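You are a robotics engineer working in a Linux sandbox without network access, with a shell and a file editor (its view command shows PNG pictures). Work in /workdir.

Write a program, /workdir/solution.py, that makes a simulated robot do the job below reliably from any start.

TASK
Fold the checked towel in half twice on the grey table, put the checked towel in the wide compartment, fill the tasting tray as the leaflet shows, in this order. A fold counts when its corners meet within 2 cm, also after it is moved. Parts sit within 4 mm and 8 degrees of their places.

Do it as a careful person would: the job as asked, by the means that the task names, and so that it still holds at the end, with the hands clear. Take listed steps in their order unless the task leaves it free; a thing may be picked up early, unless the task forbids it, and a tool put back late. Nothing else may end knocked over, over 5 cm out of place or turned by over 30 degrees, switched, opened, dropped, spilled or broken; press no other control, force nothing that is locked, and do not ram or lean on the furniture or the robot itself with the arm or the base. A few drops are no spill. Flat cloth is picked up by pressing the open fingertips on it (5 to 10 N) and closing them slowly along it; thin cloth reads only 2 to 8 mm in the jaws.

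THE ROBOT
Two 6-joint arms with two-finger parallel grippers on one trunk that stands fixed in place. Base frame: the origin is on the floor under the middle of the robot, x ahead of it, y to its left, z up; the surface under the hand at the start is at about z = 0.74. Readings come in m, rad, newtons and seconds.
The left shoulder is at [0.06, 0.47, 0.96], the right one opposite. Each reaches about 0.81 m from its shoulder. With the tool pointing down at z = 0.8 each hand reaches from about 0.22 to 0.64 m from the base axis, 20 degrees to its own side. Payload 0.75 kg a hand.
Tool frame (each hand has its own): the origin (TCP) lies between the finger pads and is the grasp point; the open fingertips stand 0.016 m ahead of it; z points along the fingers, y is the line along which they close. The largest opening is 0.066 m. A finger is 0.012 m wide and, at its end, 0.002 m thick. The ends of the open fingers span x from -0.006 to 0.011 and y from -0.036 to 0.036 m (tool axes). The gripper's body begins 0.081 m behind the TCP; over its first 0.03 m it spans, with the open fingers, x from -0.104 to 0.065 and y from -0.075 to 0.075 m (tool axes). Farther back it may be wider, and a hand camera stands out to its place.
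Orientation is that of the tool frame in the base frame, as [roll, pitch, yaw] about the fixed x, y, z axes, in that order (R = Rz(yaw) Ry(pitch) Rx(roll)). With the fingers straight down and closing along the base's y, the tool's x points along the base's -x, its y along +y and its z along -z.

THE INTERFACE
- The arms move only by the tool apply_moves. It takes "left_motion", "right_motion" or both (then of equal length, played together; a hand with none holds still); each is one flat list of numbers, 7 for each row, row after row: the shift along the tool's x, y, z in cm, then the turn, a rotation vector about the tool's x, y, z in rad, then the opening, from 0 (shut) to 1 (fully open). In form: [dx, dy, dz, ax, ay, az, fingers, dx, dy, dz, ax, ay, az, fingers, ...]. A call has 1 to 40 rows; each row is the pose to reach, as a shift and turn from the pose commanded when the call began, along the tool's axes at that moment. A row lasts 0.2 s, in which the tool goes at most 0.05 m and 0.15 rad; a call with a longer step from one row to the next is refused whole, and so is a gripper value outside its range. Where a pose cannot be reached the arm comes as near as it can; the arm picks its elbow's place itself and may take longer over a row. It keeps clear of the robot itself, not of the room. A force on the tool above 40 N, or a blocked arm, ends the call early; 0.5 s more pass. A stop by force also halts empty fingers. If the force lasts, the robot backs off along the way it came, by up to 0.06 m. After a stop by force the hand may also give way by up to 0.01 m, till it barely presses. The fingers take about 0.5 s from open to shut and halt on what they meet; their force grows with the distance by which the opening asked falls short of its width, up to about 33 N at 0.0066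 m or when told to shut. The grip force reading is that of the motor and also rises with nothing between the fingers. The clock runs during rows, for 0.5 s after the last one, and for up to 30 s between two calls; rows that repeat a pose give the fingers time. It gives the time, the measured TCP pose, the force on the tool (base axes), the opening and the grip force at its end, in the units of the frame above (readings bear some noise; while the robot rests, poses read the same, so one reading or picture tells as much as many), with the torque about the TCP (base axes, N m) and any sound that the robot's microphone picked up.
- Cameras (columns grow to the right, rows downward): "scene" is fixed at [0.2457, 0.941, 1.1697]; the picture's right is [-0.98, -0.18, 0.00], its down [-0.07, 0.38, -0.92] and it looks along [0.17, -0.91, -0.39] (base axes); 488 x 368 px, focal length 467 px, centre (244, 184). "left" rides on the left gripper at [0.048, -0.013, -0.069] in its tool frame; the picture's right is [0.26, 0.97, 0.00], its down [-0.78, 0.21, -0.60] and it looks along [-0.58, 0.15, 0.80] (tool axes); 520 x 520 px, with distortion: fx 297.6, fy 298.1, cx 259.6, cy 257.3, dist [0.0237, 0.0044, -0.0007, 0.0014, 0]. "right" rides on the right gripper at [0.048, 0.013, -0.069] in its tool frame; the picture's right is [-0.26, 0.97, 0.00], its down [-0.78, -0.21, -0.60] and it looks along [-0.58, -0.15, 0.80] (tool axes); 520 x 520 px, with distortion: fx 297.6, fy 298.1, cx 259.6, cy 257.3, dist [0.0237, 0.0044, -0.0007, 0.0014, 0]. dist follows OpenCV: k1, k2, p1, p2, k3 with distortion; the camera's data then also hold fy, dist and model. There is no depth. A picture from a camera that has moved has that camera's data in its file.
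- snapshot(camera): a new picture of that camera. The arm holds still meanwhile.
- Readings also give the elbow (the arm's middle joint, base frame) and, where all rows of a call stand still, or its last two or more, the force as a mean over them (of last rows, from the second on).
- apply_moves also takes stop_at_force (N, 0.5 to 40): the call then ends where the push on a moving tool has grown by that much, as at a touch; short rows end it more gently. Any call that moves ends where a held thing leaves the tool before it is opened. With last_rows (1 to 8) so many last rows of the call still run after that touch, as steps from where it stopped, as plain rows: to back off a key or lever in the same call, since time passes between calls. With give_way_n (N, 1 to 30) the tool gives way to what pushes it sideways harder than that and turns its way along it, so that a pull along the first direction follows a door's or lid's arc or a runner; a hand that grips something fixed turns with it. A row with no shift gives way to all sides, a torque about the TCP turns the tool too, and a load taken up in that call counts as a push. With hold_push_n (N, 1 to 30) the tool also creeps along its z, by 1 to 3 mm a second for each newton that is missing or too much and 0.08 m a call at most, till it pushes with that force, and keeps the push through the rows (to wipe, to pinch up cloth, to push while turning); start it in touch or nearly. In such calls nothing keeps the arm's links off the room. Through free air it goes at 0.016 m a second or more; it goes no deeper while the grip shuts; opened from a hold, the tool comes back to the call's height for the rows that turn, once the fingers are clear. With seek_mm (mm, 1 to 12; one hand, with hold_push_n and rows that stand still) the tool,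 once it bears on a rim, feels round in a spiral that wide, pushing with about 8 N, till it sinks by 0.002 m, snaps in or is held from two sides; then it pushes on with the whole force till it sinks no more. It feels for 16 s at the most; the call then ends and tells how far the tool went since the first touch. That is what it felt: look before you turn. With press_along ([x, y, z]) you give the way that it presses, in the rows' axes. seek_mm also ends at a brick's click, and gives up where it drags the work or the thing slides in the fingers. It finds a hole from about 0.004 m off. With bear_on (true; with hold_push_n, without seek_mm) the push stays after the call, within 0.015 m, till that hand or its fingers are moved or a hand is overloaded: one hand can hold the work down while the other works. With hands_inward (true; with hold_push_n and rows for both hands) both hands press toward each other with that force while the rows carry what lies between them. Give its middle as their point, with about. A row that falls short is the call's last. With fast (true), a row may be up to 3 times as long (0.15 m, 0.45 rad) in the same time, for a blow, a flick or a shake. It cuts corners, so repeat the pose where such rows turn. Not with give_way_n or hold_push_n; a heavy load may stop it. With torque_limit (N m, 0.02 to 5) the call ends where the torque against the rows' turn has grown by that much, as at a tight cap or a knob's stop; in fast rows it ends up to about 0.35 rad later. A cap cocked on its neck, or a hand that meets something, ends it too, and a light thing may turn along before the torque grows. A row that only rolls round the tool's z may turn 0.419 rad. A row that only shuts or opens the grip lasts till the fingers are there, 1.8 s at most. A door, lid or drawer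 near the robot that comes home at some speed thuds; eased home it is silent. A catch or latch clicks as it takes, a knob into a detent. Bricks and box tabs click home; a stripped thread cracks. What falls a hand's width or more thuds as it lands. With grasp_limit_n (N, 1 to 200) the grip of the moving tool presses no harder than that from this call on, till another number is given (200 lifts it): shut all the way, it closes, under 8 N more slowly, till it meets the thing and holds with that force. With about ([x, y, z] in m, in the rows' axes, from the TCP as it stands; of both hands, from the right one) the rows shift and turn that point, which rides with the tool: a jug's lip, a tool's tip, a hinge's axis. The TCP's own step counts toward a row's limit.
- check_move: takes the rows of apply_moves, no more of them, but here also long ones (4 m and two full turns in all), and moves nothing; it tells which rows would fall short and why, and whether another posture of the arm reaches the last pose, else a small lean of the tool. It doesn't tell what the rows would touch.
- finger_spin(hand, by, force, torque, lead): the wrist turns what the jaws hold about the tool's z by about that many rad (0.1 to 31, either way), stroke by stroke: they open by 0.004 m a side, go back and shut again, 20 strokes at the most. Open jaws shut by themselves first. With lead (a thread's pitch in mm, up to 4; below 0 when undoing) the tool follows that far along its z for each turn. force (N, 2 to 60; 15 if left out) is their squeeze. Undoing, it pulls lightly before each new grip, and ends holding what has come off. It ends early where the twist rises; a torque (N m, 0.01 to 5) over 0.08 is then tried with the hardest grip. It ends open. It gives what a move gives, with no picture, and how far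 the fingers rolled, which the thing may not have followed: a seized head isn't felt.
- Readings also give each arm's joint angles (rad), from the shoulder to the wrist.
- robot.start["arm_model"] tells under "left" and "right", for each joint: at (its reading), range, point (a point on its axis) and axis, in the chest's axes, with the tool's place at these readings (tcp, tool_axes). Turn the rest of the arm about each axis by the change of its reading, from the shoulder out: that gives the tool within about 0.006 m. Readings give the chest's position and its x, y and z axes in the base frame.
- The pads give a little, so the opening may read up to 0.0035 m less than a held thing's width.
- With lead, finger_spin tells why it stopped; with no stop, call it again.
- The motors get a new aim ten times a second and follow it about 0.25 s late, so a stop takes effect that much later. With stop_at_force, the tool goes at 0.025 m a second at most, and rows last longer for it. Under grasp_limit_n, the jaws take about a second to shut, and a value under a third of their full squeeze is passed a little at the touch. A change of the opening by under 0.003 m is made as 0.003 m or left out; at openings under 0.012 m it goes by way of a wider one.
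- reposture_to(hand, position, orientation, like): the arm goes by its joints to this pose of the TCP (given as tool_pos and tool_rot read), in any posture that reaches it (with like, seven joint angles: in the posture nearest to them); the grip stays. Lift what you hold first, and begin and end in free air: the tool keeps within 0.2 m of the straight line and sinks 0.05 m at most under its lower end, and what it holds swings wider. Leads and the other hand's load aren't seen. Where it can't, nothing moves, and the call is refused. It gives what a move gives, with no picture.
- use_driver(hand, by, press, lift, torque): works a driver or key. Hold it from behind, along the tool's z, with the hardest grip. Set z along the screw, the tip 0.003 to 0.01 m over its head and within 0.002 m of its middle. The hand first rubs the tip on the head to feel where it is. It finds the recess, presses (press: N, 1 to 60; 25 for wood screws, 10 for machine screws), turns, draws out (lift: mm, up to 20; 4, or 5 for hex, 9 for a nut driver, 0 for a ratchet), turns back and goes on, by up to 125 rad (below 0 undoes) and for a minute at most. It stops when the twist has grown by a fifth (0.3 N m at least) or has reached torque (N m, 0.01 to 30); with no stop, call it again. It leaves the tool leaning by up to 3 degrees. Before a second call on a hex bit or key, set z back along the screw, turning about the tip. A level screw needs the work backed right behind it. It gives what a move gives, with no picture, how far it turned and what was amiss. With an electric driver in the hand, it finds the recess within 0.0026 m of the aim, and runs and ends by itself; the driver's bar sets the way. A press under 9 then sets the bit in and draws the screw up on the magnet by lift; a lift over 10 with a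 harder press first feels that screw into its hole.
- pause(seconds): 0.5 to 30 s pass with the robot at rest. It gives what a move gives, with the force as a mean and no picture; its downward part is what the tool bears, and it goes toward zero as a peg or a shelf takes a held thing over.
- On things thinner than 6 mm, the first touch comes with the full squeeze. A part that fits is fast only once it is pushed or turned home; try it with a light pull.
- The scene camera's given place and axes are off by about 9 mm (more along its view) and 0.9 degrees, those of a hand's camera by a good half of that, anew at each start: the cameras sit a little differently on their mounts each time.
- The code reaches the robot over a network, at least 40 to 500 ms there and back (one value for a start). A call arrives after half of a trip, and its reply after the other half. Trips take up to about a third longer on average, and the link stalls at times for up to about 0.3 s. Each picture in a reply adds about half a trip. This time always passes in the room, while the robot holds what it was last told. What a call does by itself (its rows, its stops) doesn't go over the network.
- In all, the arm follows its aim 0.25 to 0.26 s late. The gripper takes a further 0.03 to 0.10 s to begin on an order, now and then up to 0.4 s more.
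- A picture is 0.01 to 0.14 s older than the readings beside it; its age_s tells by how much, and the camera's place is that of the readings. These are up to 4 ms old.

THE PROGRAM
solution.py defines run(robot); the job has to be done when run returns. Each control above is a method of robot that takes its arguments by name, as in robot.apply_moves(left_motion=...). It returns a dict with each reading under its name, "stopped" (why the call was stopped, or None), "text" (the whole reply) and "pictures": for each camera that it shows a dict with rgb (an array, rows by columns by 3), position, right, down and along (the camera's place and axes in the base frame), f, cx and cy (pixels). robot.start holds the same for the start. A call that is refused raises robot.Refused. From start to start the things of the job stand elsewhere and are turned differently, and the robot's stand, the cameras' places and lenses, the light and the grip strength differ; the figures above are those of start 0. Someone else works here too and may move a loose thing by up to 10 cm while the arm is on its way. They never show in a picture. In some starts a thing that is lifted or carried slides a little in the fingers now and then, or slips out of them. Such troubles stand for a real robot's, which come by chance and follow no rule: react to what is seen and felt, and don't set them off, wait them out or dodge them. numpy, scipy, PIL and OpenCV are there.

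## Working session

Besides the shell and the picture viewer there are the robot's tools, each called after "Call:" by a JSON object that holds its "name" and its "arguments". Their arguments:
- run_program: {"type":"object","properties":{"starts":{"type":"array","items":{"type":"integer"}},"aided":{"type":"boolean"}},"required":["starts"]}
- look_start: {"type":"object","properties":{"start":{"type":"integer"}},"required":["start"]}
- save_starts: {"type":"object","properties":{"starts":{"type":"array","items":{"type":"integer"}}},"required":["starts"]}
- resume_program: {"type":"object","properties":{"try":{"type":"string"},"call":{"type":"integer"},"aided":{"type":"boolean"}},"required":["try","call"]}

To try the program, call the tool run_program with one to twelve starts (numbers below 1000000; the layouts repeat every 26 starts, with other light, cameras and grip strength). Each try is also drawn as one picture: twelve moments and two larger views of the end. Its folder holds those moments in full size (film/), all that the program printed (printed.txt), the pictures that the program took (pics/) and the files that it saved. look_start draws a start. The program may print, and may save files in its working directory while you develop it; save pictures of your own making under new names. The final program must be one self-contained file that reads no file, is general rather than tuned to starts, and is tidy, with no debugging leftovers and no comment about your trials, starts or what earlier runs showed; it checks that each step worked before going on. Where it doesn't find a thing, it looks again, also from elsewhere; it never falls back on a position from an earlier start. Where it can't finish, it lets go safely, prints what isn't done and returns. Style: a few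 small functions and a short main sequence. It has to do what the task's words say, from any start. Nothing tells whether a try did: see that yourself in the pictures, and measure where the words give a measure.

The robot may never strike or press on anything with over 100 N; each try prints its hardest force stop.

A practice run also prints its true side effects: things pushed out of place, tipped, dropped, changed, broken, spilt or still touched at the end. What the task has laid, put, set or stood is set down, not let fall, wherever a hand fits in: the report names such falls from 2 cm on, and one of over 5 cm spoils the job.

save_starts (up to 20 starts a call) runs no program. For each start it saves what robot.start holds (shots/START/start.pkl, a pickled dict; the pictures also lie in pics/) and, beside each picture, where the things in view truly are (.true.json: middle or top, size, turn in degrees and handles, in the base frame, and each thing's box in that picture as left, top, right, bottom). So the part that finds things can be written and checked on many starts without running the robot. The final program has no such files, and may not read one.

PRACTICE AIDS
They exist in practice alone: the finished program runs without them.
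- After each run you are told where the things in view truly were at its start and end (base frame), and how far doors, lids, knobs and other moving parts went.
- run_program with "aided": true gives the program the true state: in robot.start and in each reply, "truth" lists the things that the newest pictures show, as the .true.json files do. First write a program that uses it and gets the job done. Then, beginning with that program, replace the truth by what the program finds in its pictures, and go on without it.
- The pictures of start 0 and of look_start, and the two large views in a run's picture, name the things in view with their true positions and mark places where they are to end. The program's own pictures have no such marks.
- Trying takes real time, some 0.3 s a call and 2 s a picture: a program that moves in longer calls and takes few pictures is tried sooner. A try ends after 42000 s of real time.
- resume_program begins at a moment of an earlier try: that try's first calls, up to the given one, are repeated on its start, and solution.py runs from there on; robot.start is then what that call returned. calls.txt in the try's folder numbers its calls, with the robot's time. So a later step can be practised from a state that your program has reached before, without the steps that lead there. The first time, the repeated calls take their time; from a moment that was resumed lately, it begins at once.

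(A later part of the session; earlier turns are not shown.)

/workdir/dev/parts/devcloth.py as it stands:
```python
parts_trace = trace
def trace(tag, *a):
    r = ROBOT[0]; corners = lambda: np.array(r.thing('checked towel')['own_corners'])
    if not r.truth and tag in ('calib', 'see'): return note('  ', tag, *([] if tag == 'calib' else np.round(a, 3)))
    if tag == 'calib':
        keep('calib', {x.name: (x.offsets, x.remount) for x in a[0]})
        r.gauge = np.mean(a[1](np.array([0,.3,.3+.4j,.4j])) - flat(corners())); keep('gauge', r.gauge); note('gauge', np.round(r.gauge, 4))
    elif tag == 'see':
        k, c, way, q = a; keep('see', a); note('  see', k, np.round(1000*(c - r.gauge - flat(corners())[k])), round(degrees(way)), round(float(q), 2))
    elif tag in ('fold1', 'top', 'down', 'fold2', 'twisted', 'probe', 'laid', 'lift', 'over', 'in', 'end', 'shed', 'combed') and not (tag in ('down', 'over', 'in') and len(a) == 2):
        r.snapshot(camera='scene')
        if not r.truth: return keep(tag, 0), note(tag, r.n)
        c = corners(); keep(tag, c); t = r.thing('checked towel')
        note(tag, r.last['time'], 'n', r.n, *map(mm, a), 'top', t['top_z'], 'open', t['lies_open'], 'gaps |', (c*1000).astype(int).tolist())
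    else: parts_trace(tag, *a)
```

```bash
cd /workdir; ls dev dev/parts; wc -l dev/parts/*.py
```

```text
dev:
ba_finger.pkl
ba_finger.py
ba_tray.pkl
ba_tray.py
bias23.py
budget.py
build.sh
cal1.py
cal2.py
cal3.py
cal4.py
cal5.py
calall.py
calls.py
chk21.py
col0.py
col1.py
col2.py
dbg20.py
dbg21.py
dry10.py
dry11.py
dry12.py
dry14.py
dry21.py
dry22.py
dry24.py
dry25.py
dry7.py
dry9.py
edge0.py
fake.py
fits.py
fr.py
fr2.py
fric.pkl
fric.py
fric2.py
fric3.py
fric4.py
fric5.py
ft.py
ft2.py
ft3.npy
ft3.py
full1.py
g1.py
geo.py
handshape.py
insp.py
insp2.py
kin0.py
lastpics.py
lat0.py
lat1.py
lat2.py
lat3.py
lib.py
lid23.py
loc0.py
m.png
meet0.py
meet1.py
mkid.py
mkstate.py
mkviews.py
mont.py
parts
pk0.py
pk1.py
pk2.py
prof0.py
reach7.py
rep.sh
rep2.py
replay.py
retrypics.py
roll.py
sett.py
show.py
sim
st.py
stale.py
stale2.py
tagpics.py
tb0.py
tb1.py
toppics.py
tr.py
tray0.py
truth.py
views.pkl
vis0.py
vw.py
zoomparts.py

dev/parts:
base0.py
cloth0.py
cloth1.py
cloth2.py
cloth3.py
cloth4.py
cloth5.py
cloth6.py
devcloth.py
devlog.py
exp1.py
exp10.py
exp11.py
exp12.py
exp13.py
exp14.py
exp15.py
exp16.py
exp2.py
exp21.py
exp22.py
exp23.py
exp24.py
exp25.py
exp26.py
exp27.py
exp28.py
exp3.py
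exp30.py
exp31.py
exp4.py
exp5.py
exp6.py
exp7.py
exp8.py
exp9.py
ids.py
p1_arm.py
p1b_play.py
p2_view.py
p3_towel.py
p4_survey.py
p5_checks.py
p5b_cloth.py
p5c_fold.py
p6_parts.py
p7_tray.py
p8_hands.py
p9_fill.py
p9z_run.py
state.py
    57 dev/parts/base0.py
    38 dev/parts/cloth0.py
    62 dev/parts/cloth1.py
    84 dev/parts/cloth2.py
    77 dev/parts/cloth3.py
    79 dev/parts/cloth4.py
    81 dev/parts/cloth5.py
    95 dev/parts/cloth6.py
    15 dev/parts/devcloth.py
    41 dev/parts/devlog.py
    23 dev/parts/exp1.py
    74 dev/parts/exp10.py
    58 dev/parts/exp11.py
    97 dev/parts/exp12.py
    68 dev/parts/exp13.py
    87 dev/parts/exp14.py
    85 dev/parts/exp15.py
    83 dev/parts/exp16.py
    37 dev/parts/exp2.py
    34 dev/parts/exp21.py
    12 dev/parts/exp22.py
    21 dev/parts/exp23.py
    84 dev/parts/exp24.py
    12 dev/parts/exp25.py
    11 dev/parts/exp26.py
    12 dev/parts/exp27.py
    11 dev/parts/exp28.py
    25 dev/parts/exp3.py
    11 dev/parts/exp30.py
    32 dev/parts/exp31.py
    40 dev/parts/exp4.py
    77 dev/parts/exp5.py
    34 dev/parts/exp6.py
    48 dev/parts/exp7.py
    27 dev/parts/exp8.py
    46 dev/parts/exp9.py
     4 dev/parts/ids.py
   242 dev/parts/p1_arm.py
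    87 dev/parts/p1b_play.py
   290 dev/parts/p2_view.py
    50 dev/parts/p3_towel.py
    27 dev/parts/p4_survey.py
    53 dev/parts/p5_checks.py
   136 dev/parts/p5b_cloth.py
   175 dev/parts/p5c_fold.py
   133 dev/parts/p6_parts.py
    60 dev/parts/p7_tray.py
   209 dev/parts/p8_hands.py
   239 dev/parts/p9_fill.py
    28 dev/parts/p9z_run.py
    10 dev/parts/state.py
  3521 total
```

```bash
cd /workdir/dev; cat build.sh; cat exp31.py; cat devcloth.py; cat devlog.py; cat ids.py
```

```text
#!/bin/bash
# usage: build.sh exp.py  -> dev build ; parts p*.py in order
cd /workdir/dev/parts; cat $(ls p[0-9]*.py | LC_ALL=C sort) devlog.py ids.py "$@" > /workdir/solution.py; python3 -m py_compile /workdir/solution.py
cat $(ls p[0-9]*.py | LC_ALL=C sort) > /workdir/dev/lib.pycat: exp31.py: No such file or directory
cat: devcloth.py: No such file or directory
cat: devlog.py: No such file or directory
cat: ids.py: No such file or directory
```

```bash
cd /workdir/dev/parts; cat exp31.py devcloth.py devlog.py; cut -c1-200 ids.py; cat p1_arm.py p1b_play.py
```

```text
def comb(arms, fold):
    left, right = arms
    pin = pose(aim(0, -90), over(fold.real + HALF / 2 + 0.13j, 0.004), TIP)
    path = [pose(aim(0, 90), over(fold + HALF / 2 + 1j * y, 0.006), TIP) for y in (-0.11, -0.21)]
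    move({left: shifted(pin, 0.04 * UP), right: shifted(path[0], 0.04 * UP)}, {right: 0.8})
    move({left: pin}, step=0.006, free=False)
    press([left], 4, 8)
    move({right: path[0]}, step=0.008)
    move({right: path[1]}, step=0.008)
    move({arm: shifted(arm.tool, 0.04 * UP) for arm in arms}, step=0.015)
    trace("combed")
plain_inspect = inspect
def inspect(arm, part, scene):
    if part is DIPPER and P.get('knock') is not None:
        way = np.exp(1j * np.radians(P.pop('knock'))); top = scene.seat(part)[:3, 3] + 0.1 * UP
        on = lambda t, z: pose(aim(20, 0), top + at_height(t * way, z), TIP)
        move({arm: on(-0.025, 0.05)}, {arm: 0}); move({arm: on(-0.025, 0)}, step=0.01); move({arm: on(0.03, 0)}, step=0.008); move({arm: on(0.03, 0.06)}, {arm: 0})
        move({arm: on(0, 0.07)}, {arm: 0.5}); trace('FAIL', 'knocked')
    plain_inspect(arm, part, scene)
VARS = {3: dict(inject=2, comb=0, knock=0), 9: dict(inject=2, comb=1, knock=180), 10: dict(inject=2, comb=0, lidbias=(.003, 0, 0)), 20: dict(inject=2, comb=1, lidbias=(0, .003, 0)),
        14: dict(inject=2, comb=0, knock=90), 19: dict(inject=2, comb=1, lidbias=(-.003, 0, 0)), 5: dict(inject=2, comb=0, lidbias=(0, -.003, 0)), 18: dict(inject=2, comb=1, knock=-90),
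        6: dict(inject=1, comb=0), 16: dict(inject=1, comb=1), 0: dict(inject=1, comb=0), 12: dict(inject=1, comb=1)}
final_run = run
def run(robot):
    sid = start_id(robot); robot = Logged(robot); ROBOT[:] = [robot]
    P.update(VARS.get(sid, {})); note(sid, VARS.get(sid))
    try:
        final_run(robot)
    except Exception as e:
        import traceback; note(traceback.format_exc()[-600:])
    finally:
        dump()
parts_trace = trace
def trace(tag, *a):
    r = ROBOT[0]; corners = lambda: np.array(r.thing('checked towel')['own_corners'])
    if not r.truth and tag in ('calib', 'see'): return note('  ', tag, *([] if tag == 'calib' else np.round(a, 3)))
    if tag == 'calib':
        keep('calib', {x.name: (x.offsets, x.remount) for x in a[0]})
        r.gauge = np.mean(a[1](np.array([0,.3,.3+.4j,.4j])) - flat(corners())); keep('gauge', r.gauge); note('gauge', np.round(r.gauge, 4))
    elif tag == 'see':
        k, c, way, q = a; keep('see', a); note('  see', k, np.round(1000*(c - r.gauge - flat(corners())[k])), round(degrees(way)), round(float(q), 2))
    elif tag in ('fold1', 'top', 'down', 'fold2', 'twisted', 'probe', 'laid', 'lift', 'over', 'in', 'end', 'shed', 'combed') and not (tag in ('down', 'over', 'in') and len(a) == 2):
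        r.snapshot(camera='scene')
        if not r.truth: return keep(tag, 0), note(tag, r.n)
        c = corners(); keep(tag, c); t = r.thing('checked towel')
        note(tag, r.last['time'], 'n', r.n, *map(mm, a), 'top', t['top_z'], 'open', t['lies_open'], 'gaps |', (c*1000).astype(int).tolist())
    else: parts_trace(tag, *a)


# ---- DEV ONLY
import pickle, time
LOG = []
class Logged:
    def __init__(s, robot):
        s.r = robot; s.start = robot.start; s.Refused = robot.Refused; s.last = robot.start; s.truth = robot.start.get('truth'); s.n = 0; s.part = POT
        LOG.append(('start', robot.start))
    def __getattr__(s, name):
        def call(**kw):
            s.n += 1
            r = getattr(s.r, name)(**kw)
            if r.get('truth'): s.truth = r['truth'] + [t for t in s.truth or [] if t['name'] not in [u['name'] for u in r['truth']]]
            if 'time' in r: s.last = r
            LOG.append((name, kw, r, s.n))
            return r
        return call
    def thing(s, name):
        for t in s.truth or []:
            if t['name'] == name: return t
OUT = open('out.txt', 'w')
def note(*a):
    with np.printoptions(precision=4, suppress=True, linewidth=200): print(*a, file=OUT, flush=True)
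def keep(tag, obj): LOG.append(('keep', tag, obj))
def dump(): pickle.dump(LOG, open('log.pkl', 'wb'))
ROBOT = []
NAMES = {'pot':'honey pot','lid':'pot lid','dipper':'honey dipper',"dipper's stand":'honey dipper','empty stand':'dipper stand','pale jar':'pale honey jar','amber jar':'amber honey jar','dark jar':'dark honey jar'}
def mm(v): return np.round(1000*np.asarray(v), 1).tolist()
def trace(tag, *a):
    r = ROBOT[0]
    if tag in ('done', 'FAIL'):
        if tag == 'done': r.part = LEAFLET[min(LEAFLET.index(a[0])+1, 5)]
        r.snapshot(camera='scene'); keep(tag, 0); part = a[0] if tag == 'done' else getattr(r, 'part', POT); t = r.thing(NAMES[part.name])
        note(tag, part.name if tag == 'done' else a[0], r.n, r.last['time'], t and (mm(t['centre']), t.get('tilt')))
    elif a and isinstance(a[0], View):
        v, part, before, after, share = a[:5]
        LOG.append(('keep', 'fit', dict(tag=tag, n=r.n, part=part and part.name, before=before, after=after, share=share, camera=v.camera, tool=v.tool, arm=v.arm.name)))
        pt = [0, 0, .115] if part is DIPPER and tag == 'sight' else [0, 0, 0] if part else [0, ROW, BLOCK]
        note('  ', tag, v.arm.name[0], r.n, 'd', mm(place(after, pt)-place(before, pt)), 'lean', np.round(np.degrees(after[:2, 2]), 1).tolist(), '%.2f' % share)
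    else: note('  ', tag, r.n, *[mm(x) if isinstance(x, np.ndarray) and abs(x).max() < .2 else np.round(x, 1).tolist() if isinstance(x, np.ndarray) else x for x in a])
IDS = {0: [0.246, 0.941, 1.17], 1: [0.327, -0.906, 1.271], 2: [-0.005, 1.133, 1.133], 3: [0.135, -0.912, 1.114], 4: [0.132, -0.934, 1.073], 5: [0.235, -0.98, 1.276], 6: [-0.022, -1.181, 1.261], 7: [0.
def start_id(robot):
    p=np.array(robot.start['pictures']['scene']['position'])
    return min(IDS,key=lambda k:np.linalg.norm(p-IDS[k]))
import cv2
import numpy as np
from scipy import ndimage
from scipy.spatial.transform import Rotation

TABLE = 0.740
JAWS = 0.066                              # largest opening
TIP = np.array([0.0036, 0.0, 0.0159])     # middle of the fingertips, in the tool frame
UP = np.array([0.0, 0.0, 1.0])
JOINTS = [0, 1, 3, 4, 5, 6]               # the readings that belong to real joints
SLACK = np.array([0.04, 0.37, 0.36, 0.15, 0.15, 0.12])     # degrees by which friction holds a joint behind its command
SAG = np.array([0, 0.33, 0.39, 0, 0.05, 0])                # and by which its weight takes it off besides


class Failed(Exception):
    """A step did not work out."""


# ---------------------------------------------------------------- geometry

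def norm(v):
    return np.linalg.norm(v, axis=-1)


def unit(v):
    return v / np.maximum(norm(v), 1e-12)[..., None]


def turn(vector):
    return cv2.Rodrigues(np.asarray(vector, float))[0]


def angle_of(rot):
    return Rotation.from_matrix(rot).as_rotvec()


def at(xy, z):
    return np.array([xy[0], xy[1], z])


def pose(rot, origin, point=(0, 0, 0)):
    """The 4x4 pose with this orientation whose own `point` lies at `origin`."""
    matrix = np.eye(4)
    matrix[:3, :3] = rot
    matrix[:3, 3] = origin - rot @ np.asarray(point, float)
    return matrix


def place(frame, points):
    return np.asarray(points, float) @ frame[:3, :3].T + frame[:3, 3]


def shifted(frame, by):
    return pose(frame[:3, :3], frame[:3, 3] + by)


def upright(foot, heading=0.0):
    return pose(turn(np.radians(heading) * UP), foot)


def nudge(six):
    return pose(turn(six[:3]), six[3:])


def aim(tilt=0.0, heading=0.0, spin=0.0):
    """Fingers down, leaning `tilt` degrees towards `heading`, then spun about their own axis."""
    lean = Rotation.from_euler("ZY", [heading, -tilt], degrees=True).as_matrix()
    return lean @ np.diag([-1.0, 1.0, -1.0]) @ turn(np.radians(spin) * UP)


def between(start, end, count):
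    spin = angle_of(start[:3, :3].T @ end[:3, :3])
    return [pose(start[:3, :3] @ turn(spin * t), start[:3, 3] * (1 - t) + end[:3, 3] * t)
            for t in np.arange(1, count + 1) / count]


def distance(one, other):
    """How far two poses are apart, with a turn counted at the end of a 10 cm lever."""
    return max(norm(one[:3, 3] - other[:3, 3]), 0.1 * norm(angle_of(one[:3, :3].T @ other[:3, :3])))


def flat(points):
    """x and y as complex numbers."""
    return points[..., 0] + 1j * points[..., 1]


def at_height(places, z):
    return np.stack([np.real(places), np.imag(places), np.full(np.shape(places), z)], -1)


def best_fit(residuals, count, rounds):
    """Robust least squares, with residuals in units of their noise and the numbers in units of their spread."""
    numbers = np.zeros(count)
    for k in range(rounds):
        now = residuals(numbers)
        slopes = np.array([residuals(numbers + step) - now for step in 1e-4 * np.eye(count)]).T * 1e4
        weights = 1 / (1 + (now / max(2.0, 30 * 0.4 ** k)) ** 2)
        numbers -= np.linalg.solve(slopes.T @ (slopes * weights[:, None]) + np.eye(count),
                                   slopes.T @ (now * weights) + numbers)
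    return numbers, residuals(numbers)


def rows_needed(start, end, step, swing=0.12):
    spin = norm(angle_of(start[:3, :3].T @ end[:3, :3]))
    return int(max(norm(end[:3, 3] - start[:3, 3]) / step, spin / min(swing, 6 * step))) + 1


# ---------------------------------------------------------------- arms

class Arm:
    """One arm. Poses given to it and taken from it are true ones, corrected by its calibration."""

    def __init__(self, robot, name, both):
        self.robot, self.name, self.both = robot, name, both
        self.side = 1 if name == "left" else -1
        model, chest = robot.start["arm_model"][name], np.array(robot.start["chest position"])
        self.zero, self.limits = np.array(model["at"])[JOINTS], np.array(model["range"])[JOINTS]
        self.points = np.array(model["point"])[JOINTS] + chest
        self.axes = unit(np.array(model["axis"])[JOINTS])
        self.home = pose(turn(angle_of(np.array(model["tool_axes"]).T)), model["tcp"] + chest)
        self.offsets = np.zeros(6)        # true minus read joint angles
        self.read(robot.start)
        self.mount = np.linalg.inv(self.reading) @ camera_pose(robot.start["pictures"][name])
        self.remount = np.eye(4)          # true camera in the frame of the stated one
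        self.grey = 0j                    # the tint that grey has in its camera
        self.opening = 1.0
        self.load = self.grip = None      # the part that it holds, and that part's pose in the tool frame
        self.heading = np.zeros(6)        # the way each joint last went
        self.command, self.goal = self.joints + self.lead(self.joints), self.tool

    def read(self, reply):
        get = lambda what: reply[f"{self.name}_{what}"]
        self.reading = pose(Rotation.from_euler("xyz", get("tool_rot")).as_matrix(), np.array(get("tool_pos")))
        self.joints = self.solve(self.reading, np.array(get("joint angles"))[JOINTS])
        self.width, self.squeeze = get("grip_width"), get("gripper_force")
        self.force = np.array(get("contact_force"))

    def sync(self):
        """Take the place where the arm stands as the one that is commanded."""
        self.command, self.goal = self.joints.copy(), self.tool

    def forward(self, joints):
        """Tool pose and Jacobian at these joint angles."""
        frame, axes, points = np.eye(4), [], []
        for axis, point, change in zip(self.axes, self.points, joints - self.zero):
            axes.append(frame[:3, :3] @ axis)
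            points.append(place(frame, point))
            frame = frame @ pose(turn(axis * change), point, point)
        frame = frame @ self.home
        return frame, np.vstack([np.cross(axes, frame[:3, 3] - points).T, np.transpose(axes)])

    def solve(self, goal, joints):
        """Joint angles nearest to `joints` that give the pose, or come closest to it."""
        for _ in range(25):
            frame, jacobian = self.forward(joints)
            error = np.r_[goal[:3, 3] - frame[:3, 3], angle_of(goal[:3, :3] @ frame[:3, :3].T)]
            if norm(error) < 2e-5:
                break
            step = np.linalg.solve(jacobian.T @ jacobian + 1e-5 * np.eye(6), jacobian.T @ error)
            joints = joints + step * min(1.0, 0.4 / max(abs(step).max(), 1e-9))
        return joints

    def posture(self, goal, near=np.zeros(6)):
        """True joint angles for the pose, with the wrist little twisted and like `near`; None if out of reach."""
        wrist = place(goal, [0, 0, -0.2]) - self.points[1]
        if norm(wrist) > 0.601:
            return None
        joints = self.solve(goal, np.array([np.arctan2(wrist[1], wrist[0]) * self.axes[0, 2], 0.5, 1.2, 0, 1.2, 0]))
        if distance(self.forward(joints)[0], goal) > 1e-3:
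            return None
        both = (np.array([joints, joints * [1, 1, 1, 1, -1, 1] + [0, 0, 0, np.pi, 0, np.pi]]) + np.pi) % (2 * np.pi) - np.pi
        within = [j for j in both if np.all(abs(j - self.offsets - self.limits.mean(1)) < np.ptp(self.limits, axis=1) / 2 - 0.012)]
        return min(within, key=lambda j: abs(j - near)[3:5].sum() + abs(j[3]) / 2, default=None)

    def reaches(self, goal, bend=0.0):
        """Whether the pose lies within reach, with the wrist bent by so many degrees at least."""
        joints = self.posture(goal)
        return joints is not None and abs(joints[3]) < 2.3 and abs(np.degrees(joints[4])) >= bend

    def nearest(self, goal):
        """The pose, drawn in towards the shoulder as far as it takes to reach it."""
        inward = unit(at(self.points[1] - goal[:3, 3], 0))
        for by in np.arange(0, 0.3, 0.01):
            if self.reaches(shifted(goal, by * inward)):
                return shifted(goal, by * inward)
        raise Failed(f"the {self.name} arm cannot reach a pose")

    def correction(self, joints, offsets):
        """What turns a pose read at these joint angles into the true one."""
        return self.forward(joints + offsets)[0] @ np.linalg.inv(self.forward(joints)[0])

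    @property
    def tool(self):
        return self.forward(self.joints + self.offsets)[0]

    @property
    def tip(self):
        return place(self.tool, TIP)

    def line(self, *goals, step=0.04):
        """Poses from the last goal along straight lines through these."""
        path = [self.goal]
        for goal in goals:
            path += between(path[-1], goal, rows_needed(path[-1], goal, step))
        return path[1:]

    def swing(self, *goals, step=0.035):
        """Joint angles from the present ones evenly through those of these poses, which spares the wrist a flip."""
        path = [self.solve(self.goal, self.joints + self.offsets)]
        for goal in goals:
            end = self.posture(goal, path[-1])
            if end is None:
                raise Failed(f"the {self.name} arm cannot reach a pose")
            count = max(rows_needed(self.forward(path[-1])[0], goal, step), int(abs(end - path[-1]).max() / 0.2))
            path += list(np.linspace(path[-1], end, count + 1)[1:])
        return path[1:]

    def lead(self, joints):
        """How far the command has to lie from these joint angles; the shoulder lags more the farther it reaches."""
        shoulder, elbow = abs(self.forward(joints)[1][2, 1:3])
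        burden = (5 * shoulder - 4 * elbow) * np.eye(6)[1]
        return np.radians((SLACK + 0.33 * burden) * self.heading - SAG - 0.66 * burden)

    def commands(self, path):
        """Joint commands for a path of poses or joint angles."""
        joints, out = self.joints + self.offsets, []
        for goal in path:
            wanted = goal if goal.ndim == 1 else self.solve(goal, joints)
            if goal.ndim == 2 and distance(self.forward(wanted)[0], goal) > 0.002:
                raise Failed(f"the {self.name} arm cannot reach a pose")
            moving = abs(wanted - joints) > 0.0012
            self.heading = np.where(moving, np.sign(wanted - joints), self.heading)
            out.append(wanted - self.offsets + self.lead(wanted))
            joints = wanted
        return np.clip(out, self.limits[:, 0] + 0.002, self.limits[:, 1] - 0.002)

    def rows(self, commands, openings):
        back = np.linalg.inv(self.forward(self.command)[0])
        return as_rows([back @ self.forward(joints)[0] for joints in commands], openings)

    def look(self):
        return View(self.robot.snapshot(camera=self.name)["pictures"][self.name], self)


def both_arms(robot):
    arms = []
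    arms += [Arm(robot, name, arms) for name in ("left", "right")]
    return arms


def as_rows(frames, openings):
    return [round(float(v), 5) for frame, opening in zip(frames, np.clip(openings, 0, 1))
            for v in (*100 * frame[:3, 3], *angle_of(frame[:3, :3]), opening)]


def evened(tables):
    """The arms' tables of joint commands and openings, with rows put in wherever a step is too long."""
    frames = [[arm.forward(row[:6])[0] for row in table] for arm, table in tables.items()]
    parts = np.max([[rows_needed(one, other, 0.043, 0.13) for one, other in zip(f, f[1:])] for f in frames], 0)
    if parts.max() == 1:
        return {arm: table[1:] for arm, table in tables.items()}
    times = np.concatenate([[0]] + [k + np.arange(1, count + 1) / count for k, count in enumerate(parts)])
    return evened({arm: np.transpose([np.interp(times, range(len(table)), column) for column in table.T])
                   for arm, table in tables.items()})


def send(rows, **options):
    """Play each arm's rows, and take up the readings."""
    arms = next(iter(rows)).both
    try:
        reply = arms[0].robot.apply_moves(**{f"{arm.name}_motion": numbers for arm, numbers in rows.items()}, **options)
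    except arms[0].robot.Refused as refusal:
        raise Failed(str(refusal))
    for arm in arms:
        arm.read(reply)
    return {"stopped": reply["stopped"] or ("the robot is in its own way" if "robot's body" in reply["text"] else None)}


def play(paths, openings=None, free=True, **options):
    """Move one or both arms along their paths; `openings` gives an arm's opening at the end, or for each row.

    `free` tells that the arms end in free air, where what they lag can be put down to friction alone.
    """
    count, tables = max(len(path) for path in paths.values()), {}
    for arm, path in paths.items():
        wanted = (openings or {}).get(arm, arm.opening)
        grips = np.linspace(arm.opening, wanted, count + 1)[1:] if np.isscalar(wanted) else np.array(wanted)
        commands = arm.commands(path + path[-1:] * (count - len(path)))
        tables[arm] = np.vstack([np.r_[arm.command, arm.opening], np.c_[commands, np.clip(grips, 0, 1)]])
    tables = evened(tables)
    for first in range(0, len(tables[arm]), 40):
        parts = {arm: table[first:first + 40] for arm, table in tables.items()}
        reply = send({arm: arm.rows(part[:, :6], part[:, 6]) for arm, part in parts.items()}, **options)
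        for arm, part in parts.items():
            arm.goal, arm.command, arm.opening = paths[arm][-1], part[-1, :6], float(part[-1, 6])
        if reply["stopped"]:
            for arm in paths:
                arm.sync()
            return reply
    for arm in paths if free else ():
        arm.command = arm.joints + arm.lead(arm.joints)
    return reply


def move(goals, openings=None, step=0.04, within=None, **options):
    """Take the arms to their poses together along straight lines, and correct until they are `within` so much."""
    count = max(rows_needed(arm.goal, goal, step) for arm, goal in goals.items())
    reply = play({arm: between(arm.goal, goal, count) + [goal] for arm, goal in goals.items()}, openings, **options)
    for _ in range(4 if within else 0):
        astray = {arm: [goal] * 2 for arm, goal in goals.items() if distance(arm.tool, goal) > within}
        if reply["stopped"] or not astray:
            break
        reply = play(astray)
    return reply


def rub(openings, paths=None, **options):
    """Rows for arms that bear on something: an opening for each row, and poses that keep the present push."""
    rows = {}
    for arm, grips in openings.items():
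        path = (paths or {}).get(arm, [arm.goal])
        frames = [np.linalg.inv(arm.goal) @ path[min(k, len(path) - 1)] for k in range(len(grips))]
        rows[arm] = as_rows(frames, grips)
        arm.command = arm.solve(arm.forward(arm.command)[0] @ frames[-1], arm.command)
        arm.goal, arm.opening = arm.goal @ frames[-1], float(np.clip(grips[-1], 0, 1))
    reply = send(rows, **options)
    for arm in openings if reply["stopped"] else ():
        arm.sync()
    return reply
```

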